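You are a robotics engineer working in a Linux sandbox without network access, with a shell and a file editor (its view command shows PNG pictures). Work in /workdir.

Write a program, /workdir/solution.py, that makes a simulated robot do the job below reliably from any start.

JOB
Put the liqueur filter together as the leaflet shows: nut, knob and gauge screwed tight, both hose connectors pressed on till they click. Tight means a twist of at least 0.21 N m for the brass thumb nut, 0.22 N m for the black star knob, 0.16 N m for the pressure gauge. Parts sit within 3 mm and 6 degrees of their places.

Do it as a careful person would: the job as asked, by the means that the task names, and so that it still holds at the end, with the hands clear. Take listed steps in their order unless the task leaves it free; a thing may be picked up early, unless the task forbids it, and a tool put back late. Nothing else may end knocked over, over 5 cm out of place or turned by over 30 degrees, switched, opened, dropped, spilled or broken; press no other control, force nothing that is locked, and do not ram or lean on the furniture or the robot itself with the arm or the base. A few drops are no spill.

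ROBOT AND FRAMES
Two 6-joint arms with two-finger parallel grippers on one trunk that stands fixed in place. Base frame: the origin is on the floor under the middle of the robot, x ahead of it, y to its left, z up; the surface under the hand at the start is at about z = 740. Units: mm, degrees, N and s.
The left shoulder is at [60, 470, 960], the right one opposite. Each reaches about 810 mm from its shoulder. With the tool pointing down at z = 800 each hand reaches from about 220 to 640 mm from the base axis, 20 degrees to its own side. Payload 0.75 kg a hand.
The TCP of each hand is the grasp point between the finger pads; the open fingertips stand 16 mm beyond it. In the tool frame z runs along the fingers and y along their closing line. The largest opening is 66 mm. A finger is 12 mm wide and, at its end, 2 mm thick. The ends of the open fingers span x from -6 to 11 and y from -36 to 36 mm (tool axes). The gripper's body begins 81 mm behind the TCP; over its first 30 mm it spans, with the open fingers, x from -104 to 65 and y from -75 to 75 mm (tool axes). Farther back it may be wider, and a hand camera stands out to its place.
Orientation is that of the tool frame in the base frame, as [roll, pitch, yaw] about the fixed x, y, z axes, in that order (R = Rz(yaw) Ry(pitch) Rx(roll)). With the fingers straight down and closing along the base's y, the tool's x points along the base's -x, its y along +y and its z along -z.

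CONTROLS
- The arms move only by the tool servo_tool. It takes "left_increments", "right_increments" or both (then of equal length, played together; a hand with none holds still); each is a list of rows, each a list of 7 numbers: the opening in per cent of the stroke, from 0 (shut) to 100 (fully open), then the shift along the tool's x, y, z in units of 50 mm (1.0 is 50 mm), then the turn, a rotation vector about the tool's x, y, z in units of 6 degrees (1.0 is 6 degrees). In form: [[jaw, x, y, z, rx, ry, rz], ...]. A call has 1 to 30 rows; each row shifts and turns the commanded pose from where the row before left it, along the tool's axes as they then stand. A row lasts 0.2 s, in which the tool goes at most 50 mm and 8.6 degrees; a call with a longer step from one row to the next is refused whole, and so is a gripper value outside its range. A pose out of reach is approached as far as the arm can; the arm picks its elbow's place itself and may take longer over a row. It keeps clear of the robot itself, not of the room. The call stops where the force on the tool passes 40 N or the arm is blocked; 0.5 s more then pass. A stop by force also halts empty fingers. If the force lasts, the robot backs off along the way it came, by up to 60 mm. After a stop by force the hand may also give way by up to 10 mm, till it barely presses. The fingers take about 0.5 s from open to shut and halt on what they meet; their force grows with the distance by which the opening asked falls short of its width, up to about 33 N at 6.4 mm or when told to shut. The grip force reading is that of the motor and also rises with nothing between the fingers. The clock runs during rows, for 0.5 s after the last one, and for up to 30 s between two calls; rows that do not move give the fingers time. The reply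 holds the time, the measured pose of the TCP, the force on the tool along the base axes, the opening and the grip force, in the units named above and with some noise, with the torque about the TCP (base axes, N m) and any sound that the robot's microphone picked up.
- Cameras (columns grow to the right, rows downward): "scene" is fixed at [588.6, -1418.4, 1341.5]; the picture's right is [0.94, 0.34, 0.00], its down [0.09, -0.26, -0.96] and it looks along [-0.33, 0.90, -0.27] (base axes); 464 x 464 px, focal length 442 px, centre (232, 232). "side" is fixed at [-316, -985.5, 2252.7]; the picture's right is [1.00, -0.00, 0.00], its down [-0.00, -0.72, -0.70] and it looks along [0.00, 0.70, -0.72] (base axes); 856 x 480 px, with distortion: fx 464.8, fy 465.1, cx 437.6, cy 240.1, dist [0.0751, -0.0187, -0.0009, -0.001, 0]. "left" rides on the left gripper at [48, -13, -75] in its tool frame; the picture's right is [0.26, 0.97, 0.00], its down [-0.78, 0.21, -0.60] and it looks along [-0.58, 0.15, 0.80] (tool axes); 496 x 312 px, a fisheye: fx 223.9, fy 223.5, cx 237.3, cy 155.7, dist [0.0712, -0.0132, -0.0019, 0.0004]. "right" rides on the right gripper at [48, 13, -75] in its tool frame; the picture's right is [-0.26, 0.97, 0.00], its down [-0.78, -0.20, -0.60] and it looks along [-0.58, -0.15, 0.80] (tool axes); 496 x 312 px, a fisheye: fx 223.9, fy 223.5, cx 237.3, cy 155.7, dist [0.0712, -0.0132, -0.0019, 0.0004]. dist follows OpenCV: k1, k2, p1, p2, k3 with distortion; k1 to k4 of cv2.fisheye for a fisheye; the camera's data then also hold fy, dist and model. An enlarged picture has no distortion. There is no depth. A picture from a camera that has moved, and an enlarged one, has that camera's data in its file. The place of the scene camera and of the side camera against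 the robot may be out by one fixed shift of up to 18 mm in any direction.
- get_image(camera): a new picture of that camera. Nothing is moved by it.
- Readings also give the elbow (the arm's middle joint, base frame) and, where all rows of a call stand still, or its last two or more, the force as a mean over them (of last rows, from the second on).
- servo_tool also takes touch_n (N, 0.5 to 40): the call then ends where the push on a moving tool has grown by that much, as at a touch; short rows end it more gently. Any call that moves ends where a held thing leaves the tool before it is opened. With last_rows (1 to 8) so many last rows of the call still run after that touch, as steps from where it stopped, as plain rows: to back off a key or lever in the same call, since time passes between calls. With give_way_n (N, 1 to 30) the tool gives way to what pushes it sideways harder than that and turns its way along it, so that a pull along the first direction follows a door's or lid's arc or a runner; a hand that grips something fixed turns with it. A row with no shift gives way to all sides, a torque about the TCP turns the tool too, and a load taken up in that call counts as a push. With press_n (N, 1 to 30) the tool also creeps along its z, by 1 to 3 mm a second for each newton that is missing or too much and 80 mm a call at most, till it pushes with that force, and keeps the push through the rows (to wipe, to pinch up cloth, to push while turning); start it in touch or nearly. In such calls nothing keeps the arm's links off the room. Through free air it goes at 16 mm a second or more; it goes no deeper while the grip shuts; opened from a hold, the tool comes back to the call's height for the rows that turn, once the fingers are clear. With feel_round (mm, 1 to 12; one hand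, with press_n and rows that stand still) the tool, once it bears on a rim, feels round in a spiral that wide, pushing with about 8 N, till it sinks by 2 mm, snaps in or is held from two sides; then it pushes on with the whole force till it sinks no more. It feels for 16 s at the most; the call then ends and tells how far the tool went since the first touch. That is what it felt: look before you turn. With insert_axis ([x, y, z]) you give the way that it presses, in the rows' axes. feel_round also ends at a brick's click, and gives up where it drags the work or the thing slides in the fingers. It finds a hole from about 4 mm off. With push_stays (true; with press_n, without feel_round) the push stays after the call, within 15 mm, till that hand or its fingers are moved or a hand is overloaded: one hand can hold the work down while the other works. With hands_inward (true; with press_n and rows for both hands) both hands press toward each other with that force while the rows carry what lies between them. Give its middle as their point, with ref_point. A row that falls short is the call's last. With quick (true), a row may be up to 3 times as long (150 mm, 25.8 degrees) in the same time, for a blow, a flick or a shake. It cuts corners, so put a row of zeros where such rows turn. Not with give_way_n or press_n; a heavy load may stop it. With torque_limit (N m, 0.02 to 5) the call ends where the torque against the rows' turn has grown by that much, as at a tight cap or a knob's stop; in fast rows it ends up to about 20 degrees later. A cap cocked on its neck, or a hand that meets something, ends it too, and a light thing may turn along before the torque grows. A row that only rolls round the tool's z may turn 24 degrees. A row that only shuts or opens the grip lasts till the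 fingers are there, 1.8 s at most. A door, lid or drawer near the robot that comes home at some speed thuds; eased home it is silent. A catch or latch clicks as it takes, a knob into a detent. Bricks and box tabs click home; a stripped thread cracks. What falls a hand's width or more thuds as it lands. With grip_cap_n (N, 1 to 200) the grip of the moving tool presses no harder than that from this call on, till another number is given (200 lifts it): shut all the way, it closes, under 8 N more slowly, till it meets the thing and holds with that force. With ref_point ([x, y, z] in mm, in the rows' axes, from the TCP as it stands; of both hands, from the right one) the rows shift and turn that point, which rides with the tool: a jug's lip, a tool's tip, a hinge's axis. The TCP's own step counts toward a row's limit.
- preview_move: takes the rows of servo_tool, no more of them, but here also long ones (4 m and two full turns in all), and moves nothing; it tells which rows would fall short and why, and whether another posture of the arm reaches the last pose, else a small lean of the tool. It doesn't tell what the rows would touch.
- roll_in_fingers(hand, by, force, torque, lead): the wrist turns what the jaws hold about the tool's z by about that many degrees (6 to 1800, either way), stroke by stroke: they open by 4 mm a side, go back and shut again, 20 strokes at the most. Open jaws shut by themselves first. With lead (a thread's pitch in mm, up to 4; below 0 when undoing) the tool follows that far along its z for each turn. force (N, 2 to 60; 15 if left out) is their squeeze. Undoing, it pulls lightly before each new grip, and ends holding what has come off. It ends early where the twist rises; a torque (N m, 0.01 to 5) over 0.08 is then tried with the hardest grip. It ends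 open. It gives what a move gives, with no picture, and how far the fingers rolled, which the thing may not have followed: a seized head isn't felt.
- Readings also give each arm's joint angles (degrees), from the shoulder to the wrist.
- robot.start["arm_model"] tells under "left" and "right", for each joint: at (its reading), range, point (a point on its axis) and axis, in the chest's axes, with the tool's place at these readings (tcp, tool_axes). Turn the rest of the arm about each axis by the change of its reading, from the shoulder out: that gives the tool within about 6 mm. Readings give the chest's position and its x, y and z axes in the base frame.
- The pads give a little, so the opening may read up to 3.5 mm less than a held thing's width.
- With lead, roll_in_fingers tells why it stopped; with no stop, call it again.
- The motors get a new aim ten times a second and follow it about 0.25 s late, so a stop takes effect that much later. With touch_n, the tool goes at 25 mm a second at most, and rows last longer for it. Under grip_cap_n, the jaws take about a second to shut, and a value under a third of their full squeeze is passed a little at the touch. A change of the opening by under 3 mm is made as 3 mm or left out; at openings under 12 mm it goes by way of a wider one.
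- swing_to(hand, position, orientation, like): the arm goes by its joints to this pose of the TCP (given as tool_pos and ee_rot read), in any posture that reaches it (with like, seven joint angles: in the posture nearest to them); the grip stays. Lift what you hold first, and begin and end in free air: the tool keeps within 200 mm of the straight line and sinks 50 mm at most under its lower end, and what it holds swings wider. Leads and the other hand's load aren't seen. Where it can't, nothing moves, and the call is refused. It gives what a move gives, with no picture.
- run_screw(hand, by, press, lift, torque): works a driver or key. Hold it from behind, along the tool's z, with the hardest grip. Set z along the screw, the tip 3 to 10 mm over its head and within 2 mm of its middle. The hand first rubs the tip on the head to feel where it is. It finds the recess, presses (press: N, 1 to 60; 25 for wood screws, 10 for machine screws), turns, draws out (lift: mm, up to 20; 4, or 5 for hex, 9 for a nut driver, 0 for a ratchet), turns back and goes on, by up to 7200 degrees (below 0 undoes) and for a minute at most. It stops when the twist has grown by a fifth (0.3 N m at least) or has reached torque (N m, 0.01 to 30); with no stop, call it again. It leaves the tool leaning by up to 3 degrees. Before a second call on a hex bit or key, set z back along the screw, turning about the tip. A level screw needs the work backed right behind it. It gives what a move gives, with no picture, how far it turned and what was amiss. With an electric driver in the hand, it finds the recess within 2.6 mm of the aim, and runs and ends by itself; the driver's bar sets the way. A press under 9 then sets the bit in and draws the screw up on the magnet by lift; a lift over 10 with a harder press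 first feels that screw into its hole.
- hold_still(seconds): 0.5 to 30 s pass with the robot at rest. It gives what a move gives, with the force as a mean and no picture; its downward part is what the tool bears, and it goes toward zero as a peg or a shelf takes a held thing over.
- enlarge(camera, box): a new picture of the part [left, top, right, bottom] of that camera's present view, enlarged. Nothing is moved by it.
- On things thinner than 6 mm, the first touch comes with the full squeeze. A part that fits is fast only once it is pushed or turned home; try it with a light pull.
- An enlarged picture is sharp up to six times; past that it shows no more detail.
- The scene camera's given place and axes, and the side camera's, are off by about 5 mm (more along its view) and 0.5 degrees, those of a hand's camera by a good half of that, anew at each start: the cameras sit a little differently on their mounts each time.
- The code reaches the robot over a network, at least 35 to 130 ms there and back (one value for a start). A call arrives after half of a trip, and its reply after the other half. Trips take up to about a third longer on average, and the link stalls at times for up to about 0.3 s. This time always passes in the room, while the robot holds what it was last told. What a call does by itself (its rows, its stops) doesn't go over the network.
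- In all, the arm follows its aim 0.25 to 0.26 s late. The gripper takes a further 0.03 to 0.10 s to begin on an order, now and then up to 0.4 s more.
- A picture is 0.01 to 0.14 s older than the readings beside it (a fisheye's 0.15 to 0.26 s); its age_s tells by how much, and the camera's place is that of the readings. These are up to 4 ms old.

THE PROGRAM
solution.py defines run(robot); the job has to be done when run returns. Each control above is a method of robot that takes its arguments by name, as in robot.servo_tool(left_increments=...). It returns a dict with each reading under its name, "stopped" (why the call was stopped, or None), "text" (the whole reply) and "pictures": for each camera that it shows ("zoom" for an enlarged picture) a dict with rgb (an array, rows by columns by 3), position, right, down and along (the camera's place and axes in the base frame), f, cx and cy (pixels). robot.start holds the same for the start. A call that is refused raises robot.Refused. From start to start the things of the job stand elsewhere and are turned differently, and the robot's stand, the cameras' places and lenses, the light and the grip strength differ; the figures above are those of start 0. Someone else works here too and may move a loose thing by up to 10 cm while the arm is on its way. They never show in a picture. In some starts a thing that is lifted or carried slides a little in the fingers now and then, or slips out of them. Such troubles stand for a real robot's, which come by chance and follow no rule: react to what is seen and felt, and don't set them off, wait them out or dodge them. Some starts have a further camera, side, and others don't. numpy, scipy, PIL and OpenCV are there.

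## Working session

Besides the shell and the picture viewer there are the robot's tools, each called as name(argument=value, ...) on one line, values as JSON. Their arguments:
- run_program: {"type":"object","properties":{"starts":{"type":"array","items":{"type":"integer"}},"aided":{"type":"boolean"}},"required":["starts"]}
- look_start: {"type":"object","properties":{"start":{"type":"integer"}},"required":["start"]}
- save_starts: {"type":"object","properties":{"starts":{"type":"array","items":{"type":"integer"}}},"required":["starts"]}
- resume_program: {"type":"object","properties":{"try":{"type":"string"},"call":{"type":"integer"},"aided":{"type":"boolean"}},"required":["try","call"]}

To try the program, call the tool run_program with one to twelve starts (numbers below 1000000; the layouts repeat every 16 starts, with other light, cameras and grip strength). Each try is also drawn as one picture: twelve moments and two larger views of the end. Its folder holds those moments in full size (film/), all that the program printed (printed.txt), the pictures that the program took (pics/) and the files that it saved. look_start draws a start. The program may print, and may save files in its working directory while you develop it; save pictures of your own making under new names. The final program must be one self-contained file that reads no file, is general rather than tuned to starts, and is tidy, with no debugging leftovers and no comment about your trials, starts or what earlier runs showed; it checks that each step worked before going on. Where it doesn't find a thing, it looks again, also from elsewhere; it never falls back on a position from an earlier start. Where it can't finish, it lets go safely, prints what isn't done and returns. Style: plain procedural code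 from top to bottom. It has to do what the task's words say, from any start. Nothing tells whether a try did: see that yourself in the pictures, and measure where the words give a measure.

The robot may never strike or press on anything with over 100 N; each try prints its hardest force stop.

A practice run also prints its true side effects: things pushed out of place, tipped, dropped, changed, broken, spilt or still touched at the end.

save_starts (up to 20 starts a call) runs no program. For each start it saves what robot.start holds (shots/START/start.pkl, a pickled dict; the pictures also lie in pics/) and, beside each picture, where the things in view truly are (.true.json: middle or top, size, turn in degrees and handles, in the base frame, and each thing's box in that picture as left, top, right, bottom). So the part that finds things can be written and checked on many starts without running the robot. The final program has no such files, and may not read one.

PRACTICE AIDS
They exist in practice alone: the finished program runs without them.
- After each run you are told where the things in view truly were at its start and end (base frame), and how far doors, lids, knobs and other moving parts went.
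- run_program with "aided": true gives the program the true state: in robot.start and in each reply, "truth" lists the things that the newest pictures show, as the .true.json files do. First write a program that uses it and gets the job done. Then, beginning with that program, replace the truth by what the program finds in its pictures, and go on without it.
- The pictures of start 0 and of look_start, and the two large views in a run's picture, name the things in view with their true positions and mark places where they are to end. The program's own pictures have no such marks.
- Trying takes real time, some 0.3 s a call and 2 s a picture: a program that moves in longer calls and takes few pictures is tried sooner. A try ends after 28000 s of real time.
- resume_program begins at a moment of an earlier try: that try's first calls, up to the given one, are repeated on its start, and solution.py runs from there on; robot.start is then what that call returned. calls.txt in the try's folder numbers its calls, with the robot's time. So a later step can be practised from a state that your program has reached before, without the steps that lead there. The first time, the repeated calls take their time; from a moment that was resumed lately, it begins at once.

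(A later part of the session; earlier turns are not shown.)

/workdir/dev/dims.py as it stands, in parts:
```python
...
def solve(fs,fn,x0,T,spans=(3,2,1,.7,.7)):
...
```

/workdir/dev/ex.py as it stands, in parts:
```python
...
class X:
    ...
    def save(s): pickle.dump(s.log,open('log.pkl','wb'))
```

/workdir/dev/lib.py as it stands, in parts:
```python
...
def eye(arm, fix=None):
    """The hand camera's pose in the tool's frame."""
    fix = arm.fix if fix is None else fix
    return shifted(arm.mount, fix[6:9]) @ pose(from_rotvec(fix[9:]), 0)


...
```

```bash
cd /workdir; cat dev/src/s5_parts.py dev/src/s6_plan.py
```

```text
# ---------------------------------------------------------------- the loose parts

BOARD, LOOK, LET_GO = 9.0, 65.0, 9.0


def lathe(rims, walls, solids):
    """A round part's edges: rims (z, radius), walls (z0, z1, r0, r1) and solids (z0, z1, radius)."""
    return shape_of([(0, 0, *rim) for rim in rims], [(0, 0, *wall) for wall in walls], (), [(0, 0, *s) for s in solids])


def knob_shape():
    shape = lathe((), (), [(5.7, 18.0, 17.4), (18.0, 21.0, 14.7)])
    lobes = 1 + 0.05 * np.cos(np.radians(36 * np.arange(60)))
    rims = [circle(r * lobes, z, 60) for z, r in ((5.7, 18.3), (18.0, 18.3), (21.0, 15.5))]
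    shape.points = np.vstack(rims)
    shape.tangents = np.vstack([unit(np.roll(rim, -1, 0) - np.roll(rim, 1, 0)) for rim in rims])
    return shape


# bulk: round sections (z0, z1, radius); holds: (height, width, offset from the axis, steepest lean, cost);
# drop: the least and the most by which it is let go above its place.
RING = Bag(name="ring", shape=lathe([(7.5, 30), (8, 24.4), (0.5, 24)], [], []), bulk=[(0, 8, 30)], drop=(7, 7),
           holds=[(z, 6, side * 27, 50, cost) for z, cost in ((6.5, 0), (8.0, 0.5), (9.5, 2)) for side in (1, -1)])
DISC = Bag(name="disc", shape=lathe([(9.8, 21.9), (0.3, 21.9), (10, 6.4)], [(1, 9, 22, 22)], [(0, 9.8, 21.8)]), bulk=[(0, 10, 22)], drop=(2, 70),
           holds=[(6.5, 44, 0, 50, 0), (8.0, 44, 0, 50, 0.5), (9.5, 44, 0, 50, 2)])
NUT = Bag(name="nut", shape=lathe([(13, 15.7), (13, 6.4), (0.7, 16)], [(1, 12, 16, 16)], [(0, 12.8, 15.7)]), bulk=[(0, 13, 16)], drop=(4, 4),
          holds=[(7.5, 32, 0, 50, 0), (10.0, 32, 0, 50, 0.5)])
BELL = Bag(name="bell", shape=lathe([(111, 14), (111, 3.5), (96, 14), (90.7, 28.7), (0, 28.6)], [(96, 111, 14, 14), (0, 90, 28.6, 28.6)],
                       [(90, 111, 14), (0, 92.5, 28.5)]), bulk=[(0, 92, 28.6), (92, 111, 14)], drop=(0, 0),
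           holds=[(103.0, 28, 0, 30, 0), (105.5, 28, 0, 60, 0.5)])
KNOB = Bag(name="knob", shape=knob_shape(), bulk=[(0, 6, 13), (6, 21, 19)], drop=(4, 4), holds=[(12.0, 35.5, 0, 50, 0), (15.0, 35.5, 0, 50, 0.5)])
GAUGE = Bag(name="gauge", shape=lathe([(32, 18.1), (31.2, 19.8), (15.4, 20), (0, 10)], [(15.4, 30, 20, 20), (0, 15, 10, 10)],
                        [(15.4, 31.2, 19.9), (0, 15.4, 10)]), bulk=[(0, 15, 10), (15, 32, 20)], drop=(4, 4),
            holds=[(23.0, 40, 0, 60, 0), (27.0, 40, 0, 60, 0.5)])
PLUG = Bag(name="plug", shape=lathe([(0, 10.9), (0, 7.1), (22, 8), (45, 4.0), (45, 2.9)],
                       [(0, 19, 10.9, 10.9), (19, 22, 10.9, 8), (24, 31, 5.3, 4.1), (31, 38, 5.3, 4.1), (38, 45, 5.3, 4.1)],
                       [(0, 19, 10.9), (19, 22, 8), (22, 45, 4.1)]), bulk=[(0, 20, 11), (20, 45, 5)], drop=(0, 0),
           holds=[(9.0, 22, 0, 65, 0), (13.0, 22, 0, 65, 0.5)])


def list_parts():
    """The parts in the leaflet's order, each with its place on the base and the height from which it goes on."""
    rows = [("red seal ring", RING, "red", (0, 0, PLATE), ROD_TOP + 12)]
    for k, colour in enumerate(("sky", "brown", "sky", "yellow", "sky", "white", "sky")):
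        name = "blue spacer disc" if colour == "sky" else colour + " filter pad"
        rows.append((name, DISC, colour, (0, 0, BOSS + 10 * k), ROD_TOP + 12))
    rows += [("brass thumb nut", NUT, "brass", (0, 0, BOSS + 70), ROD_TOP + 12),
             ("clear filter bell", BELL, "grey", (0, 0, PLATE + 8), ROD_TOP + 12),
             ("black star knob", KNOB, "black", (0, 0, PLATE + 119), ROD_TOP + 12),
             ("pressure gauge", GAUGE, "brass", (*STUD, PLATE), PLATE + 35)]
    rows += [(colour + " hose connector", PLUG, colour, (*NIPPLE[colour], PLATE), PLATE + 35) for colour in NIPPLE]
    return [Bag(name=name, kind=kind, colour=colour, place=np.array(place, float), hover=hover, T=None, fitted=False)
            for name, kind, colour, place, hover in rows]
# ---------------------------------------------------------------- room to move

def surface(bulk):
    """Points all over a stack of round sections (z0, z1, radius)."""
    rings = [circle(r, z, 3 + r) for z0, z1, r in bulk for z in np.linspace(z0, z1, int(2 + (z1 - z0) / 7))]
    return np.vstack(rings + [circle(r / 2, z1, 5) for _, z1, r in bulk if r > 9])


def surroundings(without=None):
    """What the hands have to keep off: points on the parts and the base's pins, and flat blocks (pose, half sizes, top)."""
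    points = [carry(part.T, surface(part.kind.bulk)) for part in S.parts if part is not without and part.T is not None]
    blocks = [(upright([910, 0, TABLE]), 240, 900, 130)]
    for board in S.boards:
        blocks.append((board.T, *board.half, BOARD))
        points += [carry(board.T, surface([(BOARD, BOARD + 9, 3.5)]) + [x, y, 0]) for x, y in board.pegs]
    if S.base is None:
        blocks.append((upright([450, 0, TABLE]), 260, 900, ROD_TOP + 5))
    else:
        blocks.append((S.base, 90, 57.5, PLATE))
        points.append(carry(S.base, surface([(PLATE + 5, BOSS, 22), (BOSS, SHOULDER, 4.8), (SHOULDER, ROD_TOP, 2.7)])))
        points += [carry(S.base, surface([(PLATE + 4, PLATE + 12, 4.7)]) + [x, y, 0]) for x, y in (STUD, *NIPPLE.values())]
    return Bag(points=np.vstack(points + [np.zeros((0, 3))]), blocks=blocks)


def outside(*overs):
    """Distance from a box, given by how far a point lies beyond each pair of its faces."""
    return np.sqrt(sum(np.maximum(over, 0) ** 2 for over in overs)) + np.minimum(np.maximum.reduce(overs), 0)


def off_hand(arm, p, inner, outer):
    """Distance of points (tool frame) from the hand, with the fingers anywhere between two openings."""
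    x, y, z = p[..., 0], abs(p[..., 1]), p[..., 2]
    back = 16 - z
    finger = outside(abs(back - 48) - 48, 0.94 * (abs(x - 2) - np.clip(6 + 0.365 * back, 6, 30)),
                     np.maximum(inner / 2 - y, 0.96 * (y - outer / 2 - np.clip(2.5 + 0.28 * back, 2.5, 22))))
    rail = outside(abs(x) - 21, y - 75, abs(z + 94) - 13)
    wrist = outside(abs(x + 10) - 45, y - 35, abs(z + 175) - 70)
    camera = length(p - np.float32([53, -14.5 * arm.side, -82])) - 12.5
    stalk = outside(abs(x - 35) - 15, y - 18, abs(z + 92) - 6)
    dummy = outside(abs(0.906 * (x + 87.4) - 0.423 * (z + 115)) - 21, y - 21, abs(0.423 * (x + 87.4) + 0.906 * (z + 115)) - 12)
    return np.minimum.reduce([finger, rail, wrist, camera, stalk, dummy])


def hand_points(arm, inner, outer):
    """Points along the hand's edges."""
    points = [[2 + a * min(6 + 0.365 * back, 30), b * y, 16 - back] for back in (0, 4, 9, 15, 24, 40, 63)
              for y in (inner / 2, outer / 2 + 2.5 + 0.28 * back) for a in (1, -1) for b in (1, -1)]
    points += [[x, y, z] for x in (21, -21) for y in (-75, -38, 0, 38, 75) for z in (-81, -107)]
    points += [[x, y, z] for x, z in ((-101.5, -96), (-111.5, -117), (35, -150), (35, -235), (-45, -235)) for y in (-21, 21)]
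    return np.vstack([points, [53, -14.5 * arm.side, -82] + 12.5 * unit([[1, 0, 0], [1, 0, 0.5], [1, 0, 1], [0.5, 0, 1], [0, 0, 1]])])


def off_blocks(room, p):
    gaps = [p[..., 2] - TABLE]
    for T, half_x, half_y, top in room.blocks:
        local = (p - T[:3, 3]) @ T[:3, :3]
        gaps.append(outside(abs(local[..., 0]) - half_x, abs(local[..., 1]) - half_y, local[..., 2] - top))
    return np.minimum.reduce(gaps)


def clearance(arm, room, poses, inner, outer):
    """The least gap around the hand at each pose. Fingertips may come closer to a flat top than the rest."""
    edges = hand_points(arm, inner, outer)
    gaps = (off_blocks(room, carry(poses, edges)) + np.clip(edges[:, 2] / 8 + 1, -4, 3)).min(-1)
    centres = backed(poses, 70)[:, :3, 3]
    low, high = centres.min(0) - 150, centres.max(0) + 150
    near = room.points[((room.points > low) & (room.points < high)).all(1)]
    if len(near):
        gaps = np.minimum(gaps, off_hand(arm, carry(inverse(poses), near).astype(np.float32), inner, outer).min(-1))
    return gaps


def path_cost(arm, room, path, inner, outer, least=4.0):
    """Rates several candidate paths at once; path holds one stack of poses for each of their stations."""
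    joints = [joints_for(arm, poses) for poses in path]
    cost = np.max([strain(q) for q in joints], axis=0) + np.where(np.ptp(joints, axis=0)[:, 3:].max(1) > 60, np.inf, 0)
    gaps = np.full(len(cost), np.inf)
    for poses in path:
        live = np.isfinite(cost) & (gaps >= least)
        if live.any():
            gaps[live] = np.minimum(gaps[live], clearance(arm, room, poses[live], inner, outer))
    return np.where(gaps >= least, cost + (np.maximum(11 - gaps, 0) / 4.5) ** 2, np.inf)


# ---------------------------------------------------------------- choosing grips

HEADINGS = np.arange(0.0, 360.0, 7.5)
DETOUR = 9.0


def grips(kind):
    """Ways to hold a part, best first. G is the part's pose in the tool's frame."""
    found = []
    for arm in S.arms:
        for z, width, aside, steepest, cost in kind.holds:
            for lean in np.arange(-steepest, steepest + 1, 5.0):
                R = pointing(0, lean)
                G = inverse(pose(R, [0, 0, z] - R @ [2, aside * arm.side, 12]))
                found.append(Bag(arm=arm, G=G, lean=lean, width=width, opening=min(width + 24, STROKE),
                                 cost=cost + (lean / 22) ** 2 + 0.02 * max(lean, 0)))
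    return sorted(found, key=lambda grip: grip.cost)


def around(T, G, headings=HEADINGS):
    """Tool poses that hold a round part at T, from all sides."""
    return T @ pose(about_z(headings), 0) @ inverse(G)


def best_of(poses, cost):
    k = int(np.argmin(cost))
    return Bag(T=poses[k], cost=cost[k]) if np.isfinite(cost[k]) else None


def way_to_take(part, T, grip, room):
    headings = HEADINGS
    if part.kind is KNOB:
        headings = (60 * np.arange(6)[:, None] + [-8, 0, 8]).ravel()
    poses = around(T, grip.G, headings)
    path = [poses, backed(poses, 12), backed(poses, 30), backed(poses, LOOK), shifted(poses, 20 * UP), shifted(poses, 55 * UP)]
    cost = path_cost(grip.arm, room, path, grip.width - 2, grip.opening)
    return best_of(poses, cost + (poses[:, 2, 1] / 0.25) ** 2)


def way_to_put(T, rise, grip, G, room, headings=HEADINGS):
    """The best way to lower a held part to T from that far above, let go of it and come back up."""
    poses = around(T, G, headings)
    path = [shifted(poses, up * UP) for up in np.linspace(0, rise, int(2 + rise / 14))]
    return best_of(poses, path_cost(grip.arm, room, path, grip.width - 2, min(grip.width + LET_GO, STROKE)))


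def way_to_fit(part, grip, G, room):
    """As way_to_put, at the part's place on the base; a part on the rod may be let go above its place."""
    x, y, z = part.place
    for drop in np.arange(part.kind.drop[0], max(part.kind.drop[0], min(part.kind.drop[1], 103 - z)) + 1, 6.0):
        way = way_to_put(S.base @ upright([x, y, z + drop]), part.hover - z - drop, grip, G, room)
        if way and (way.cost < 3 or drop + 6 > min(part.kind.drop[1], 103 - z)):
            way.drop, way.cost = drop, way.cost + drop / 60
            return way
    return None


def turning_arc(arm, room, T, G, width):
    """The longest run of headings over which the hand can turn a part at T."""
    headings = np.arange(0.0, 360.0, 3.0)
    poses = around(T, G, headings)
    cost = path_cost(arm, room, [poses, shifted(poses, -4 * UP), shifted(poses, 15 * UP)], width - 2, width + 9, 3.0)
    q = joints_for(arm, poses)
    linked = np.isfinite(cost + np.roll(cost, 1)) & (abs(q - np.roll(q, 1, 0)).max(1) < 12)
    best, run = (0, 0), 0
    for k in range(2 * len(headings)):
        run = min(run + 1, len(headings) - 1) if linked[k % len(headings)] else 0
        best = max(best, (run, k))
    return 3.0 * best[1] - 3.0 * best[0], 3.0 * best[1]


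def cheapest(options, *legs):
    """The grip for which all legs together cost least, with the way for each leg."""
    best = None
    for grip in options:
        ways, cost = [], grip.cost
        for leg in legs:
            if best and cost >= best.cost:
                break
            ways.append(leg(grip))
            cost += ways[-1].cost if ways[-1] else np.inf
            if not ways[-1]:
                break
        if cost < (best.cost if best else np.inf):
            best = Bag(grip=grip, ways=ways, cost=cost)
    return best


def remembered(leg):
    known = {}
    return lambda grip: known[id(grip)] if id(grip) in known else known.setdefault(id(grip), leg(grip))


def free_spots(part, room):
    """Flat, open places on the table or a board, the handiest for both arms first."""
    spots = np.array([[x, y, TABLE] for x in np.arange(275.0, 600, 15) for y in np.arange(-450.0, 451, 15)])
    radius = max(r for _, _, r in part.kind.bulk)
    space = np.full(len(spots), 90.0)
    for T, half_x, half_y, top in room.blocks:
        local = (spots - T[:3, 3]) @ T[:3, :3]
        beyond = outside(abs(local[:, 0]) - half_x, abs(local[:, 1]) - half_y)
        if top == BOARD:
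            spots[beyond < 0, 2] += BOARD
            beyond = np.where(abs(beyond) > radius + 8, 40 + abs(beyond), 0)
        space = np.minimum(space, beyond)
    space = np.minimum(space, length(spots[:, None, :2] - room.points[::3, :2]).min(1))
    reach = np.max([length(spots[:, :2] - arm.shoulder[:2]) for arm in S.arms], axis=0)
    cost = np.where(space > radius + 22, reach - 2 * space, np.inf)
    chosen = []
    for k in np.argsort(cost):
        if np.isfinite(cost[k]) and all(length(spots[k] - spot) > 70 for spot in chosen):
            chosen.append(spots[k])
    return chosen[:7]


def plan_carry(part, shunned=()):
    """How to take a part and where to bring it: to its place, or to a spot from where another grip gets it there."""
    room, options = surroundings(part), grips(part.kind)
    take = remembered(lambda grip: way_to_take(part, part.T, grip, room))
    fit_on = remembered(lambda grip: way_to_fit(part, grip, grip.G, room))
    firsts = [grip for grip in options if (grip.arm.name, grip.lean) not in shunned]
    best = cheapest(firsts, take, fit_on)
    if best:
        best.stop = None
        if best.cost < DETOUR + 3:
            return best
    stops = [upright(spot) for spot in free_spots(part, room)]
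    if angle(part.T[:3, 2], UP) > 60 and not best:
        radius = max(r for _, _, r in part.kind.bulk)
        stops += [pose(about_z(way) @ about_y(90), stop[:3, 3] + radius * UP) @ upright([0, 0, -part.kind.bulk[0][1] / 2])
                  for stop in stops[:3] for way in range(0, 360, 45)]
    for k, stop in enumerate(stops):
        if best and (best.stop is not None and k > 2 or best.cost < DETOUR):
            break
        first = cheapest(firsts, take, lambda grip: way_to_put(stop, 40, grip, grip.G, room))
        second = first and cheapest(options, fit_on, lambda grip: way_to_take(part, stop, grip, room))
        if second and (not best or first.cost + second.cost + DETOUR < best.cost):
            best = Bag(grip=first.grip, ways=first.ways, cost=first.cost + second.cost + DETOUR, stop=stop)
    if not best:
        raise Trouble("no way was found to take it and bring it to its place")
    return best
```

```bash
cd /workdir; cat dev/build.py dev/mk.sh dev/devhooks.py dev/t_common.py dev/off.py dev/world.py dev/b6.py dev/b5.py dev/b2.py dev/summ.py dev/t_cal.py; ls runs shots/0 shots/0/pics
```

```text
import glob,sys
src=''.join(open(f).read()+'\n\n' for f in sorted(glob.glob('/workdir/dev/src/s*.py'))).rstrip()+'\n'
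if len(sys.argv)>1: src+='\n\n'+open('/workdir/dev/devhooks.py').read()+'\n\n'+open(sys.argv[1]).read()
open('/workdir/solution.py','w').write(src)
open('/workdir/dev/lib.py','w').write(''.join(open(f).read()+'\n\n' for f in sorted(glob.glob('/workdir/dev/src/s*.py'))))
#!/bin/bash
cd /workdir; cat dev/t_common.py $1 > /tmp/t.py; python3 dev/build.py /tmp/t.py; python3 -m py_compile solution.py
import pickle, time, os
np.set_printoptions(suppress=True, precision=2, linewidth=200)
def log(*a): print(*a, file=open('log.txt','a'))
def truth(name, reply=None):
    return [t for t in (reply or S.robot.start)['truth'] if t['name'] == name]
def slim(pic):
    return {k: (v.name if k == 'arm' else v) for k, v in vars(pic).items() if k not in ('soft', 'covered', 'tone')}
class Counted:
    def __init__(s, robot, n=0): s.r, s.n, s.start = robot, n, robot.start
    def __getattr__(s, k):
        f = getattr(s.r, k)
        if k == 'Refused': return f
        def g(*a, **o):
            s.n += 1
            return f(*a, **o)
        return g
def save_state(tag):
    d = {k: v for k, v in vars(S).items() if k != 'robot'}
    pickle.dump((d, S.robot.n), open('state_%s.pkl' % tag, 'wb')); log('STATE', tag, 'call', S.robot.n)
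def load_state(robot, path):
    d, n = pickle.load(open('/workdir/runs/' + path, 'rb')); vars(S).update(d); S.robot = Counted(robot, n)
KEPT = []
def keep(tag, pic, **more):
    n = len(KEPT); KEPT.append(tag)
    pickle.dump(dict(slim(pic), tag=tag, fix=pic.arm.fix.copy(), mount=pic.arm.mount, truth=S.reply.get('truth'), **more), open('k%03d_%s.pkl' % (n, tag), 'wb'))
    return pic
def say(tag, arm):
    r = S.reply
    log(tag, 'n', S.robot.n, 't', r['t'], 'stop', r['stopped'], 'pos', tool(arm)[:3, 3], 'F', arm.force, 'T', arm.torque, 'w', arm.width, 'g', r[arm.name + '_gripper_force'],
        {k: v for k, v in r.items() if not k.startswith(('left', 'right', 'chest')) and k not in ('t', 'stopped', 'text', 'pictures', 'truth', 'arm_model')} or '')
def peek(point, half=60, cam='scene'):
    c = S.fixed[cam]; d = np.array(point, float) - c['position']; z = d @ c['along']
    u, v, h = c['cx'] + c['f'] * (d @ c['right']) / z, c['cy'] + c['f'] * (d @ c['down']) / z, max(c['f'] * half / z, 25)
    r = S.robot.enlarge(camera=cam, box=[int(u - h), int(v - h), int(u + h), int(v + h)])
    return r.get('truth')
def travel(arm,T,**o):
    here=tool(arm)
    if here[2,3]<940 and gap(here,T)[0]>60: glide(arm,shifted(here,UP*(950-here[2,3])),40,rest=0)
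    if T[2,3]<940 and gap(here,T)[0]>60:
        sweep(arm,shifted(T,UP*(950-T[2,3])),rest=0); return glide(arm,T,35,**o)
    return sweep(arm,T,**o)
def park(arm): travel(arm,pose(pointing(0,0),[300,arm.side*400,1020]))
def t0(name,k=0): return np.array([t for t in S.truth0 if t['name']==name][k]['centre'])
def at(arm,p,lean,local=(2,0,11),dh=0,roll=0):
    R=pointing(bearing(p-arm.shoulder)+dh,lean)@about_z(roll); return pose(R,p-R@local)
def ball(p,r): return p+r*np.r_[np.eye(3),-np.eye(3)]
def upright(p): return pose(np.eye(3),p)
def locate(arm,shape,T,r=36,tag='loc',h=5,spans=(8,6,4,3,2,1,.7),doubt=(10,10,10,10,10,6)):
    pic=closeup(arm,ball(carry(T,[0,0,h]),r)); f=fit([pic],shape,T,spans,doubt); keep(tag,pic,fit=f.T)
    log(tag,f.T[:3,3],f.T[:3,2],round(f.score,2),f.count); return f.T
def grab(arm,T,width=66,back=60,**o):
    arm.jaw=width; glide(arm,shifted(T,-15*T[:3,2]),20); settle(arm,shifted(T,-15*T[:3,2]),1.0); glide(arm,T,8); say('down',arm); log('  miss',tool(arm)[:3,3]-T[:3,3])
    set_jaw(arm,0,4,**o); say('shut',arm); at_=tool(arm); glide(arm,shifted(T,UP*back),25); say('up',arm); return at_
def in_hand(arm,shape,G,tag='hand',h=5,r=30):
    T=tool(arm)@G; pic=closeup(arm,ball(carry(T,[0,0,h]),r)); T=pic.tool@G; f=fit([pic],shape,T,(4,3,2,1,.7,.5),(8,8,8,4,4,4)); keep(tag,pic,fit=f.T)
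    G2=inverse(pic.tool)@f.T; log(tag,'before',G[:3,3],G[:3,2],'after',G2[:3,3],G2[:3,2],round(f.score,2),f.count); return G2
def tool_for(G,p,R):
    "tool pose near orientation R with the part upright and its origin at p"
    R=swing(R@G[:3,2],UP)@R; return pose(R,p-R@G[:3,3])
def creep(arm,by,n,tag,**o):
    for k in range(n):
        s=send(arm,[shifted(arm.aim,np.array(by,float))]*2,**o); say(tag,arm)
        if s: break
def where(*names):
    T=peek(S.base[:3,3]+UP*80,110)
    for t in T:
        if any(n in t['name'] for n in names): log('   truth',t['name'],t['centre'],t['yaw'],t['tilt'])
def put(arm,G,p,R,open_to):
    travel(arm,tool_for(G,p+UP*40,R)); T=tool_for(G,p+UP*4,R); glide(arm,T,15); glide(arm,shifted(T,-UP*10),3,touch_n=4); say('put',arm)
    set_jaw(arm,open_to); glide(arm,shifted(tool(arm),UP*60))
def txt(): log(S.reply['text'][:0]+' | '.join(l for l in S.reply['text'].split('\n') if not l.startswith(('left','right','chest','t:','truth')))[:600])
def roll(arm,by,step,**o):
    n=int(np.ceil(abs(by)/step)); aims=[arm.aim@pose(about_z(by*(k+1)/n),[0,0,0]) for k in range(n)]
    return send(arm,aims+aims[-1:]*o.pop('rest',0),**o)
def tq(tag,arm): log(tag,'t',S.reply['t'],'q6',arm.q[5].round(1),'lead',(backward(arm,arm.aim)[5]-arm.q[5]).round(2),'Tz',arm.torque[2],'Fz',arm.force[2],'z',tool(arm)[2,3].round(1),(S.reply['stopped'] or '')[:110],S.reply.get('sound',''),[l for l in S.reply['text'].split('\n') if 'crack' in l or 'click' in l or 'sound' in l or 'heard' in l])
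import pickle,sys,numpy as np,cv2
import lib
from lib import *
np.set_printoptions(suppress=True,precision=2,linewidth=200)
def restore(arms):
    S.arms=[Bag(**a) for a in arms]; S.stack=0.; S.bell_on=False
def unslim(d):
    p=Bag(**d); p.arm=[a for a in S.arms if a.name==d['arm']][0]
    p.soft=16*np.sqrt(cv2.GaussianBlur(p.rgb.astype(np.float32),(0,0),0.8)+6); p.covered=finger_mask(p); return p
def big(p,s=2,gain=1): return cv2.resize(np.clip(p.rgb*float(gain),0,255).astype(np.uint8),None,fx=s,fy=s,interpolation=cv2.INTER_CUBIC)
def dots(im,uv,s=2,col=(0,255,0),r=1.):
    for u in np.atleast_2d(uv):
        if abs(u).max()<5000: cv2.circle(im,(int((u[0]*s-.5)*16),int((u[1]*s-.5)*16)),int(r*16),col,-1,cv2.LINE_AA,4)
def show(ims,cols=3,f='/workdir/dev/v.png'):
    H=max(i.shape[0] for i in ims); W=max(i.shape[1] for i in ims); M=np.zeros((H*((len(ims)+cols-1)//cols),W*min(cols,len(ims)),3),np.uint8)
    for k,i in enumerate(ims): M[H*(k//cols):H*(k//cols)+i.shape[0],W*(k%cols):W*(k%cols)+i.shape[1]]=i
    cv2.imwrite(f,M[...,::-1])
def load_state(path):
    d,n=pickle.load(open('/workdir/runs/'+path,'rb')); vars(S).update(d)
def kept(f):
    d=pickle.load(open(f,'rb')); p=Bag(**d); a=[a for a in S.arms if a.name==d['arm']][0] if hasattr(S,'arms') else Bag(name=d['arm'],side=1 if d['arm']=='left' else -1,tint=np.ones(3))
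    p.arm=Bag(**dict(vars(a),fix=d['fix'],mount=d['mount']))
    lib.touch_up(p) if hasattr(lib,'touch_up') else None
    if not hasattr(p,'soft'): p.soft=16*np.sqrt(cv2.GaussianBlur(p.rgb.astype(np.float32),(0,0),0.8)+6); p.covered=finger_mask(p)
    return p
from off import *
import json,glob
def things(s):
    seen={}
    for f in glob.glob(f'/workdir/shots/{s}/pics/*.true.json'):
        for t in json.load(open(f))['things']: seen[(t['name'],tuple(t['centre']))]=t
    return list(seen.values())
def setup(s,seed=0):
    rng=np.random.default_rng(seed)
    S.arms=[Bag(name=n,side=d,shoulder=np.array([60,470.*d,960]),fix=np.zeros(12),held=None) for n,d in zip(HANDS,(1,-1))]
    th=things(s); B=[t for t in th if t['name']=='filter base'][0]; S.base=base_pose(*B['centre'][:2],B['yaw']); S.parts=list_parts()
    S.boards=[Bag(T=upright([*t['centre'][:2],TABLE]),half=(125,t['size'][0]/2),pegs=[]) for t in th if 'board' in t['name']]
    for p in S.parts:
        c=[t for t in th if t['name']==p.name]
        if not c: continue
        t=c[0]; th.remove(t); a=rng.uniform(0,360)
        if 0<t['tilt']<60 and S.boards:
            b=min(S.boards,key=lambda b:abs(b.T[1,3]-t['centre'][1])); d=np.array(t['centre'][:2])-b.T[:2,3]; k=np.argmax(abs(d)-b.half); a=bearing(np.sign(d)*np.eye(2)[k])
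        R=about_z(a)@about_y(t['tilt']); p.T=pose(R,t['centre']-R[:,2]*p.kind.bulk[-1][1]/2)
from world import *
import time
for s in range(16):
    setup(s,int(sys.argv[1])); t=time.time(); out=''
    for p in S.parts:
        if p.T is None: out+=' ?'
        else:
          for k in range(3):
            try: b=plan_carry(p)
            except Trouble: out+=f' {p.kind.name}:NONE'; break
            out+=(f' {p.kind.name[:2]}:' if k==0 else '>')+f'{b.grip.arm.name[0].upper()}{b.grip.lean:.0f}'+('~' if b.stop is not None and b.stop[2,2]<.5 else '')
            if b.stop is None: out+=f'({b.cost:.0f})'; break
            p.T=b.stop
        p.T=S.base@upright(p.place)
    print(s,out,round(time.time()-t))
from world import *
import time
for s in range(16):
    setup(s); t=time.time(); out=''
    for p in S.parts:
        p.T=S.base@upright(p.place)
        if p.kind in (NUT,KNOB,GAUGE):
            room=surroundings(p); res=[]
            for arm in S.arms:
                for lean in range(-50,51,5):
                    z,w=p.kind.holds[-1][:2]; R=pointing(0,lean); G=inverse(pose(R,[0,0,z]-R@[0,0,12]))
                    a,b=turning_arc(arm,room,shifted(p.T,3*UP),G,w); res.append((b-a,arm.name[0],lean))
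            good=[r for r in res if r[0]>=36]
            first=min(good,key=lambda r:(abs(r[2]),-r[0])) if good else None
            out+=f' | {p.name.split()[-1]} {first} max {max(res)}'
    print(s,[int(length((carry(S.base,[*STUD,0])-a.shoulder)[:2])) for a in S.arms],out,round(time.time()-t,1))
from off import *
import glob
fs=sorted(glob.glob(sys.argv[1])); cols=int(sys.argv[2]) if len(sys.argv)>2 else 4; sc=float(sys.argv[3]) if len(sys.argv)>3 else 1
ims=[]
for f in fs:
    p=kept(f); im=big(p,sc,1.2); cv2.putText(im,f.split('/')[-1][:-4],(4,14),0,.5,(255,0,255),1); ims.append(im)
show(ims,cols)
import json,glob,pickle,numpy as np
from PIL import Image
for s in range(16):
    st=pickle.load(open(f'shots/{s}/start.pkl','rb'))
    print('== start',s, list(st['pictures']), st['left_tool_pos'],st['right_tool_pos'],st['chest position'])
    seen={}
    for f in glob.glob(f'shots/{s}/pics/*.true.json'):
        for t in json.load(open(f))['things']:
            seen[(t['name'],tuple(t['centre']))]=t
    for k in sorted(seen):
        t=seen[k]; print('  ',t['name'],[int(x) for x in t['centre']],[int(x) for x in t['size']],t['yaw'],t['tilt'],t['foot_top_z'], {a:b for a,b in t.items() if a not in('name','centre','size','yaw','tilt','foot_top_z','box')} or '')
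for cam in('left','right'):
    M=Image.new('RGB',(496*4,312*4))
    for s in range(16):
        M.paste(Image.open(f'shots/{s}/pics/000_{cam}.png'),(496*(s%4),312*(s//4)))
    M.save(f'dev/m_{cam}.png')
def travel(arm,T,**o):
    r=sweep(arm,T,**o)
    log(arm.name,'travel',r,gap(tool(arm),T),tool(arm)[:3,3]-T[:3,3],arm.bias)
def park(arm): travel(arm,pose(pointing(0,0),[300,arm.side*400,1020]))
def run(robot):
    begin(robot); t0=time.time()
    found=[]
    for arm in S.arms:
        park(other(arm)); travel(arm,pose(pointing(-arm.side*45,5),[330,arm.side*120,1030]),rest=3)
        seen=spot_base(photo(arm)); log(arm.name,seen and (seen.T[:3,3],bearing(seen.T[:,0]),seen.score,seen.count))
        if seen: found.append(seen)
    T=max(found,key=lambda s:s.score).T; S.base=base_pose(*T[:2,3],bearing(T[:,0]))
    V=calibrate()
    B=truth('filter base')[0]
    print('base err',S.base[:2,3]-B['centre'][:2],round(bearing(S.base[:,0])-B['yaw'],2),np.array([v.miss for v in V]).round(1))
    for arm in S.arms: print(arm.fix,arm.tint)
    print(time.time()-t0,time.process_time())
    pics=[slim(v.pic) for v in V]
    for arm in S.arms:
        park(other(arm)); travel(arm,pose(pointing(0,0),[430,arm.side*280,900]),rest=3)
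        for w in (66,44,20,0):
            set_jaw(arm,w,5); pics.append(slim(photo(arm)))
        set_jaw(arm,66)
    pickle.dump((pics,[dict(vars(a),open_view=None) for a in S.arms],S.base,robot.start['truth']),open('cal.pkl','wb'))
runs:
002_start0
003_start0
004_start0
004_start10
004_start7
005_start0
005_start3
006_start0
006_start1
007_start0
007_start7
008_start0
009_start0
010_start0
011_start0
012_start0

shots/0:
pics
start.pkl

shots/0/pics:
000_left.json
000_left.png
000_left.true.json
000_right.json
000_right.png
000_right.true.json
000_scene.json
000_scene.png
000_scene.true.json
000_side.json
000_side.png
000_side.true.json
```

View /workdir/start0/pics/000_scene.png

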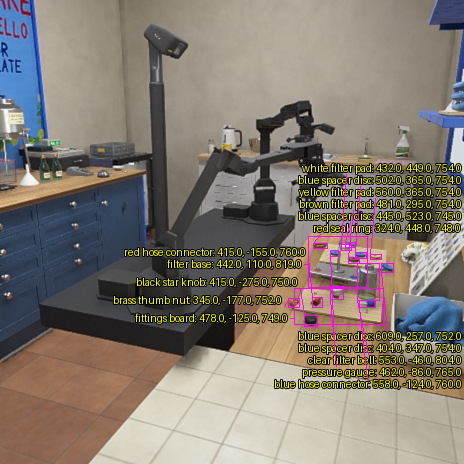

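```bash
cd /workdir; python3 dev/summ.py | head -120
```

```text
== start 0 ['scene', 'right', 'left', 'side'] [274.4, 225.3, 1138.9] [349.3, -40.3, 1010.4] [0.0, -0.1, 959.9]
   black star knob [415, -275, 750] [38, 38, 21] -96.0 0 [740.0, 761.0] 
   blue hose connector [558, -124, 760] [22, 22, 45] -167.0 90 [749.0, 771.0] 
   blue spacer disc [404, 347, 754] [44, 44, 10] 118.0 0 [749.0, 759.0] 
   blue spacer disc [445, 523, 745] [44, 44, 10] 116.0 0 [740.0, 750.0] 
   blue spacer disc [502, 365, 754] [44, 44, 10] -94.0 0 [749.0, 759.0] 
   blue spacer disc [609, 257, 752] [44, 44, 10] -98.0 21 [739.0, 766.0] 
   brass thumb nut [345, -177, 752] [32, 32, 13] -72.0 26 [738.0, 767.0] 
   brown filter pad [481, 295, 754] [44, 44, 10] -132.0 0 [749.0, 759.0] 
   clear filter bell [553, -46, 804] [57, 57, 111] 84.0 0 [749.0, 860.0] 
   filter base [442, 110, 819] [180, 115, 158] -10.0 0 [740.0, 898.0] 
   fittings board [478, -125, 749] [170, 250, 18] -90.0 0 [740.0, 758.0] 
   pressure gauge [462, -86, 765] [40, 40, 32] -40.0 0 [749.0, 781.0] 
   red hose connector [415, -155, 760] [22, 22, 45] 19.0 90 [749.0, 771.0] 
   red seal ring [324, 448, 748] [60, 60, 8] 87.0 9 [740.0, 757.0] 
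   white filter pad [432, 449, 754] [44, 44, 10] -176.0 0 [749.0, 759.0] 
   yellow filter pad [560, 365, 754] [44, 44, 10] -90.0 0 [749.0, 759.0] 
== start 1 ['scene', 'right', 'left', 'side'] [352.3, 13.7, 1010.5] [294.6, -196.9, 1134.5] [0.0, -0.0, 960.0]
   black star knob [429, -508, 750] [38, 38, 21] 62.0 0 [740.0, 761.0] 
   blue hose connector [474, -235, 751] [22, 22, 45] -66.0 90 [735.0, 766.0] 
   blue spacer disc [379, 0, 754] [44, 44, 10] -57.0 0 [749.0, 759.0] 
   blue spacer disc [478, 115, 754] [44, 44, 10] -90.0 0 [749.0, 759.0] 
   blue spacer disc [519, 185, 754] [44, 44, 10] 167.0 0 [749.0, 759.0] 
   blue spacer disc [547, 10, 754] [44, 44, 10] -62.0 0 [749.0, 759.0] 
   brass thumb nut [342, -356, 752] [32, 32, 13] -83.0 21 [739.0, 764.0] 
   brown filter pad [478, 35, 754] [44, 44, 10] -90.0 0 [749.0, 759.0] 
   clear filter bell [529, -371, 804] [57, 57, 111] -44.0 0 [749.0, 860.0] 
   disc board [478, 115, 744] [240, 250, 9] -90.0 0 [740.0, 749.0] 
   filter base [426, -145, 819] [180, 115, 158] 33.0 0 [740.0, 898.0] 
   pressure gauge [413, -265, 760] [40, 40, 32] -179.0 92 [732.0, 787.0] 
   red hose connector [424, -388, 760] [22, 22, 45] -38.0 90 [746.0, 773.0] 
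   red seal ring [396, 115, 753] [60, 60, 8] -90.0 0 [749.0, 757.0] 
   white filter pad [539, 280, 745] [44, 44, 10] -28.0 0 [740.0, 750.0] 
   yellow filter pad [538, 118, 754] [44, 44, 10] -2.0 0 [749.0, 759.0] 
== start 2 ['scene', 'right', 'left', 'side'] [391.6, 318.2, 1035.5] [349.0, -36.3, 1010.1] [-0.0, -0.0, 960.2]
   black star knob [487, -199, 759] [38, 38, 21] 31.0 0 [749.0, 770.0] 
   blue hose connector [380, -121, 760] [22, 22, 45] 175.0 90 [749.0, 771.0] 
   blue spacer disc [346, 240, 751] [44, 44, 10] -121.0 19 [738.0, 765.0] 
   blue spacer disc [478, 365, 754] [44, 44, 10] -90.0 0 [749.0, 759.0] 
   blue spacer disc [512, 540, 745] [44, 44, 10] -38.0 0 [740.0, 750.0] 
   blue spacer disc [562, 266, 754] [44, 44, 10] -90.0 0 [749.0, 759.0] 
   brass thumb nut [343, -61, 752] [32, 32, 13] -143.0 22 [737.0, 766.0] 
   brown filter pad [485, 241, 753] [44, 44, 10] 53.0 22 [736.0, 769.0] 
   clear filter bell [560, -94, 804] [57, 57, 111] -91.0 0 [749.0, 860.0] 
   disc board [478, 365, 744] [240, 250, 9] -90.0 0 [740.0, 749.0] 
   filter base [404, 89, 819] [180, 115, 158] -77.0 0 [740.0, 898.0] 
   pressure gauge [431, -117, 765] [40, 40, 32] -18.0 0 [749.0, 781.0] 
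   red hose connector [470, -64, 760] [22, 22, 45] -80.0 90 [749.0, 771.0] 
   red seal ring [396, 365, 753] [60, 60, 8] -90.0 0 [749.0, 757.0] 
   white filter pad [418, 513, 745] [44, 44, 10] 92.0 0 [740.0, 750.0] 
   yellow filter pad [569, 362, 754] [44, 44, 10] -45.0 0 [749.0, 759.0] 
== start 3 ['scene', 'right', 'left', 'side'] [331.0, 125.1, 1012.3] [320.8, -147.5, 1044.9] [-0.0, 0.0, 960.1]
   black star knob [529, -354, 759] [38, 38, 21] -107.0 0 [749.0, 770.0] 
   blue hose connector [407, -339, 760] [22, 22, 45] -41.0 90 [749.0, 771.0] 
   blue spacer disc [449, 117, 754] [44, 44, 10] -102.0 0 [749.0, 759.0] 
   blue spacer disc [528, 215, 754] [44, 44, 10] -90.0 0 [749.0, 759.0] 
   blue spacer disc [534, 373, 745] [44, 44, 10] 60.0 0 [740.0, 750.0] 
   blue spacer disc [631, 108, 754] [44, 44, 10] -132.0 0 [749.0, 759.0] 
   brass thumb nut [498, -234, 755] [32, 32, 13] 51.0 0 [749.0, 762.0] 
   brown filter pad [535, 97, 754] [44, 44, 10] -1.0 0 [749.0, 759.0] 
   clear filter bell [599, -240, 804] [57, 57, 111] -89.0 0 [749.0, 860.0] 
   disc board [528, 215, 744] [240, 250, 9] -90.0 0 [740.0, 749.0] 
   filter base [469, -63, 819] [180, 115, 158] 11.0 0 [740.0, 898.0] 
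   pressure gauge [601, -320, 765] [40, 40, 32] -89.0 0 [749.0, 781.0] 
   red hose connector [401, -289, 760] [22, 22, 45] 53.0 90 [749.0, 771.0] 
   red seal ring [446, 215, 753] [60, 60, 8] -90.0 0 [749.0, 757.0] 
   white filter pad [520, 295, 754] [44, 44, 10] 33.0 0 [749.0, 759.0] 
   yellow filter pad [610, 215, 754] [44, 44, 10] -90.0 0 [749.0, 759.0] 
== start 4 ['scene', 'right', 'left', 'side'] [330.2, 126.8, 1045.3] [374.5, -182.8, 1012.0] [0.1, -0.2, 959.9]
   black star knob [402, -370, 755] [38, 38, 21] 62.0 31 [733.0, 777.0] 
   blue hose connector [403, -266, 760] [22, 22, 45] 94.0 90 [746.0, 774.0] 
   blue spacer disc [372, 119, 754] [44, 44, 10] -155.0 0 [749.0, 759.0] 
   blue spacer disc [453, 211, 754] [44, 44, 10] -15.0 0 [749.0, 759.0] 
   blue spacer disc [525, 344, 751] [44, 44, 10] -57.0 18 [737.0, 765.0] 
   blue spacer disc [608, 109, 752] [44, 44, 10] 132.0 22 [736.0, 768.0] 
   brass thumb nut [369, -218, 755] [32, 32, 13] 179.0 0 [749.0, 762.0] 
   brown filter pad [470, 112, 754] [44, 44, 10] 151.0 0 [749.0, 759.0] 
   clear filter bell [545, -86, 768] [57, 57, 111] -27.0 90 [732.0, 804.0] 
   filter base [451, -35, 819] [180, 115, 158] -100.0 0 [740.0, 898.0] 
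   fittings board [478, -275, 749] [170, 250, 18] -90.0 0 [740.0, 758.0] 
   pressure gauge [592, -343, 765] [40, 40, 32] 2.0 0 [749.0, 781.0] 
   red hose connector [456, -285, 760] [22, 22, 45] -23.0 90 [747.0, 774.0] 
   red seal ring [380, 208, 753] [60, 60, 8] -91.0 0 [749.0, 757.0] 
   white filter pad [424, 392, 745] [44, 44, 10] 72.0 0 [740.0, 750.0] 
   yellow filter pad [531, 211, 754] [44, 44, 10] -92.0 0 [749.0, 759.0] 
== start 5 ['scene', 'right', 'left', 'side'] [286.4, 37.3, 1054.0] [370.9, -368.9, 1085.8] [-0.0, -0.0, 960.0]
   black star knob [428, -450, 759] [38, 38, 21] -60.0 0 [749.0, 770.0] 
   blue hose connector [554, -274, 751] [22, 22, 45] 61.0 90 [736.0, 765.0] 
   blue spacer disc [360, 23, 754] [44, 44, 10] 115.0 0 [749.0, 759.0] 
   blue spacer disc [421, 159, 754] [44, 44, 10] -141.0 0 [749.0, 759.0] 
   blue spacer disc [510, 35, 754] [44, 44, 10] -90.0 0 [749.0, 759.0] 
   blue spacer disc [547, 254, 750] [44, 44, 10] -128.0 13 [738.0, 762.0] 
   brass thumb nut [398, -290, 755] [32, 32, 13] -161.0 0 [749.0, 762.0] 
   brown filter pad [428, 35, 754] [44, 44, 10] -90.0 0 [749.0, 759.0] 
   clear filter bell [459, -315, 804] [57, 57, 111] 84.0 0 [749.0, 860.0] 
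   filter base [400, -147, 819] [180, 115, 158] -137.0 0 [740.0, 898.0] 
   fittings board [426, -374, 749] [170, 250, 18] -95.0 0 [740.0, 758.0] 
   pressure gauge [493, -409, 765] [40, 40, 32] -100.0 0 [749.0, 781.0] 
   red hose connector [256, -317, 750] [22, 22, 45] -15.0 95 [735.0, 766.0] 
   red seal ring [279, 217, 749] [60, 60, 8] -113.0 10 [738.0, 760.0] 
   white filter pad [400, 274, 745] [44, 44, 10] -163.0 0 [740.0, 750.0] 
   yellow filter pad [510, 115, 754] [44, 44, 10] -90.0 0 [749.0, 759.0] 
== start 6 ['scene', 'right', 'left', 'side'] [322.4, 146.3, 1059.7] [363.4, -204.6, 1013.2] [0.1, 0.0, 960.0]
   black star knob [453, -281, 759] [38, 38, 21] -67.0 0 [749.0, 770.0] 
   blue hose connector [500, -133, 753] [22, 22, 45] 35.0 83 [735.0, 771.0] 
   blue spacer disc [382, 178, 754] [44, 44, 10] -25.0 0 [749.0, 759.0] 
   blue spacer disc [404, 442, 745] [44, 44, 10] 136.0 0 [740.0, 750.0] 
   blue spacer disc [494, 289, 754] [44, 44, 10] 92.0 0 [749.0, 759.0] 
   blue spacer disc [555, 213, 754] [44, 44, 10] -4.0 0 [749.0, 759.0] 
   brass thumb nut [592, -275, 755] [32, 32, 13] 18.0 0 [749.0, 762.0] 
   brown filter pad [488, 199, 754] [44, 44, 10] -17.0 0 [749.0, 759.0] 
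   clear filter bell [293, -320, 769] [57, 57, 111] -65.0 90 [733.0, 804.0] 
   filter base [399, -15, 819] [180, 115, 158] 1.0 0 [740.0, 898.0] 
   fittings board [478, -225, 749] [170, 250, 18] -90.0 0 [740.0, 758.0] 
   pressure gauge [556, -196, 765] [40, 40, 32] -33.0 0 [749.0, 781.0] 
   red hose connector [574, -133, 753] [22, 22, 45] 140.0 83 [735.0, 771.0] 
   red seal ring [349, 300, 752] [60, 60, 8] -85.0 16 [739.0, 765.0] 
   white filter pad [509, 445, 745] [44, 44, 10] -39.0 0 [740.0, 750.0] 
   yellow filter pad [575, 284, 754] [44, 44, 10] 132.0 0 [749.0, 759.0] 
== start 7 ['scene', 'right', 'left', 'side'] [322.4, 146.6, 1013.1] [272.1, -98.0, 1065.0] [-0.2, 0.2, 960.1]
```

```bash
cd /workdir; python3 - <<'E'
from PIL import Image
M=Image.new('RGB',(1392,928))
for k,s in enumerate((1,4,6,9,11,14)):
    M.paste(Image.open(f'shots/{s}/pics/000_scene.png'),(464*(k%3),464*(k//3)))
M.save('dev/v.png')
E
```

```text
(no output)
```

View /workdir/dev/v.png

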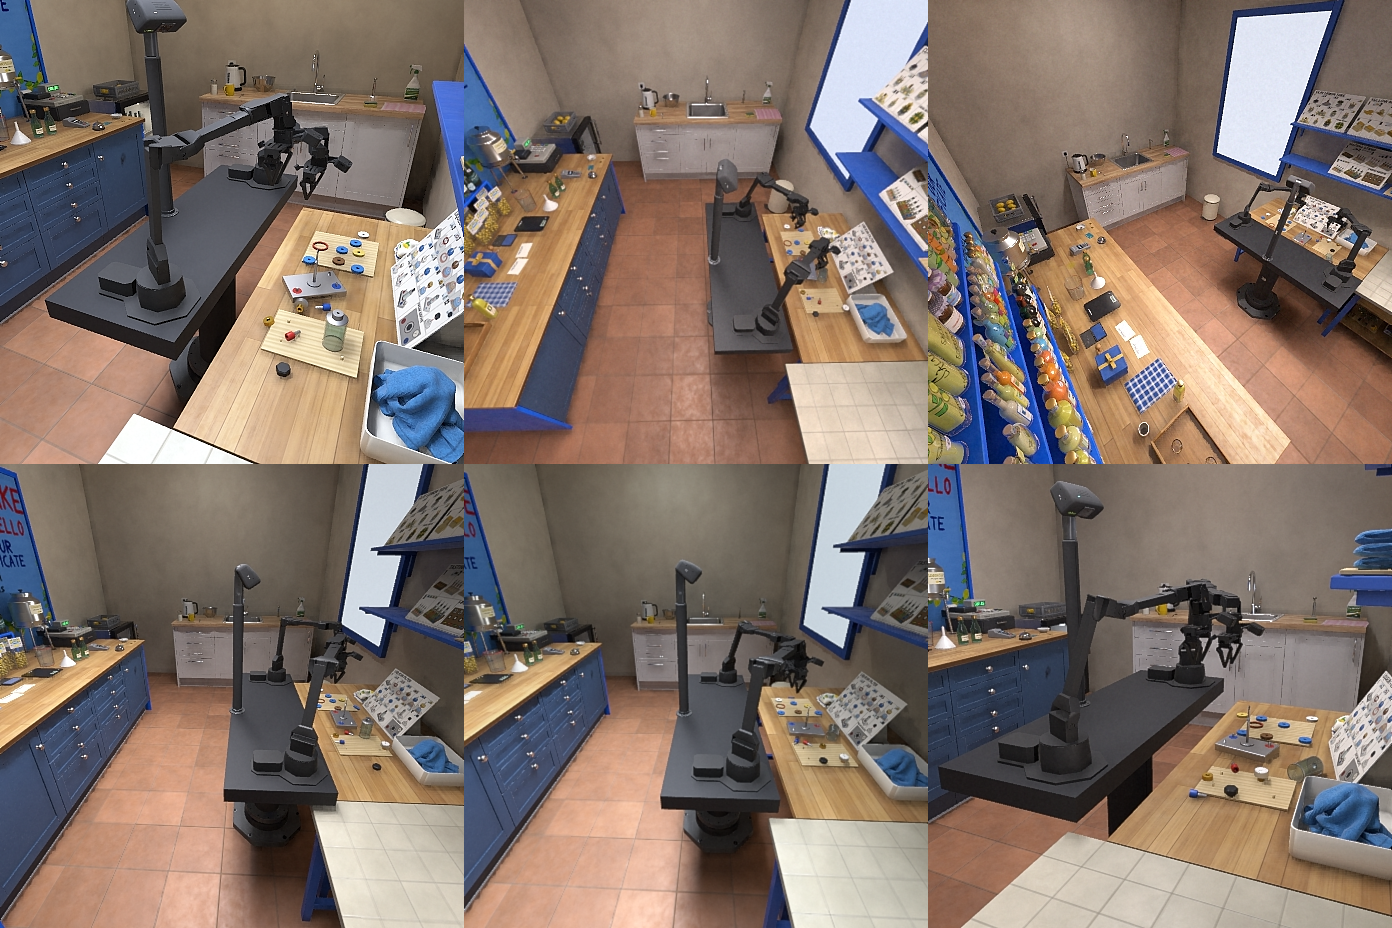

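```bash
cd /workdir; python3 - <<'E'
import json,numpy as np
def ray(s,u,v):
    c=json.load(open(f'shots/{s}/pics/000_scene.json'))
    d=np.array(c['along'])+np.array(c['right'])*(u-c['cx'])/c['f']+np.array(c['down'])*(v-c['cy'])/c['f']
    return np.array(c['position']),d/np.linalg.norm(d)
def lev(s,u,v,z):
    p,d=ray(s,u,v); return (p+d*(z-p[2])/d[2]).round()
def tri(*obs):
    A=np.zeros((3,3));b=np.zeros(3)
    for o in obs:
        p,d=ray(*o); M=np.eye(3)-np.outer(d,d);A+=M;b+=M@p
    return np.linalg.solve(A,b).round()
print(json.load(open('shots/1/pics/000_scene.json')))
print('plate near right corner',tri((1,174,337),(14,1116-928,731-464),(9,335,789-464),(4,791-464,349)))
print('plate far corner',tri((1,296,175),(14,1223-928,678-464),(9,293,674-464)))
print([lev(1,u,v,833) for u,v in((174,337),(296,175),(46,295))])
print('leaflet bottom',[lev(1,u,v,740) for u,v in((389,346),(394,242))],[lev(14,u-928,v-464,740) for u,v in((1342,785),(1328,742))])
print('leaflet top',tri((9,395,675-464),(11,857-464,673-464),(4,857-464,222)),tri((9,446,697-464),(11,907-464,695-464),(4,894-464,254)))
print('tub',tri((1,360,435),(14,1290-928,822-464),(9,420,789-464)),tri((1,378,373),(14,1302-928,780-464),(9,393,740-464)))
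print('shelf',tri((9,360,609-464),(11,821-464,609-464),(4,836-464,153)))
E
```

```text
{'position': [579.1, -1159.5, 1530.4], 'right': [0.9205, 0.3907, 0.0], 'down': [0.1921, -0.4525, -0.8708], 'along': [-0.3402, 0.8016, -0.4916], 'f': 381.4, 'cx': 232.0, 'cy': 232.0, 'age_s': 0.117}
plate near right corner [ 184. -584.  894.]
plate far corner [185. 547. 855.]
[array([ 172., -571.,  833.]), array([165., 644., 833.]), array([-252., -571.,  833.])]
leaflet bottom [array([ 680., -290.,  740.]), array([665., 309., 740.])] [array([718., -96., 740.]), array([655., 232., 740.])]
leaflet top [ 770.  205. 1002.] [884. -73. 993.]
tub [ 608. -501.  749.] [ 614. -279.  770.]
shelf [ 645.  588. 1316.]
```

```bash
cd /workdir/dev; ls ../runs/007_start0 ../runs/007_start7; python3 b2.py '../runs/007_start0/k*tips.pkl' 4 0.9; cat t_e1.py
```

```text
../runs/007_start0:
calls.txt
calpics.pkl
film
film.png
k000_tips.pkl
k001_tips.pkl
k002_tips.pkl
k003_tips.pkl
k004_tips.pkl
k005_tips.pkl
log.txt
pics
printed.txt
solution.py
state_cal.pkl

../runs/007_start7:
calls.txt
calpics.pkl
film
film.png
k000_tips.pkl
k001_tips.pkl
k002_tips.pkl
k003_tips.pkl
k004_tips.pkl
k005_tips.pkl
log.txt
pics
printed.txt
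solution.py
state_cal.pkl
def travel(arm,T,**o):
    here=tool(arm)
    if here[2,3]<940 and gap(here,T)[0]>60: glide(arm,shifted(here,UP*(950-here[2,3])),40,rest=0)
    if T[2,3]<940:
        sweep(arm,shifted(T,UP*(950-T[2,3])),rest=0); return glide(arm,T,35,**o)
    return sweep(arm,T,**o)
def park(arm): travel(arm,pose(pointing(0,0),[300,arm.side*400,1020]))
def run(robot):
    begin(Counted(robot)); S.fixed={k:{a:b for a,b in v.items() if a!='rgb'} for k,v in robot.start['pictures'].items()}
    S.truth0=robot.start['truth']
    B=truth('filter base')[0]; S.base=base_pose(*B['centre'][:2],B['yaw'])
    V=calibrate()
    print('base err',S.base[:2,3]-B['centre'][:2],round(bearing(S.base[:,0])-B['yaw'],2))
    for arm in S.arms: log(arm.fix)
    pickle.dump([slim(v.pic) for v in V],open('calpics.pkl','wb'))
    for arm in S.arms:
        park(arm)
        for w in (66,40,15):
            set_jaw(arm,w,5); keep('tips',closeup(arm,carry(tool(arm),[[2,y*(w/2+12),z] for y in (-1,1) for z in (-5,16)])))
        set_jaw(arm,66)
    save_state('cal')
```

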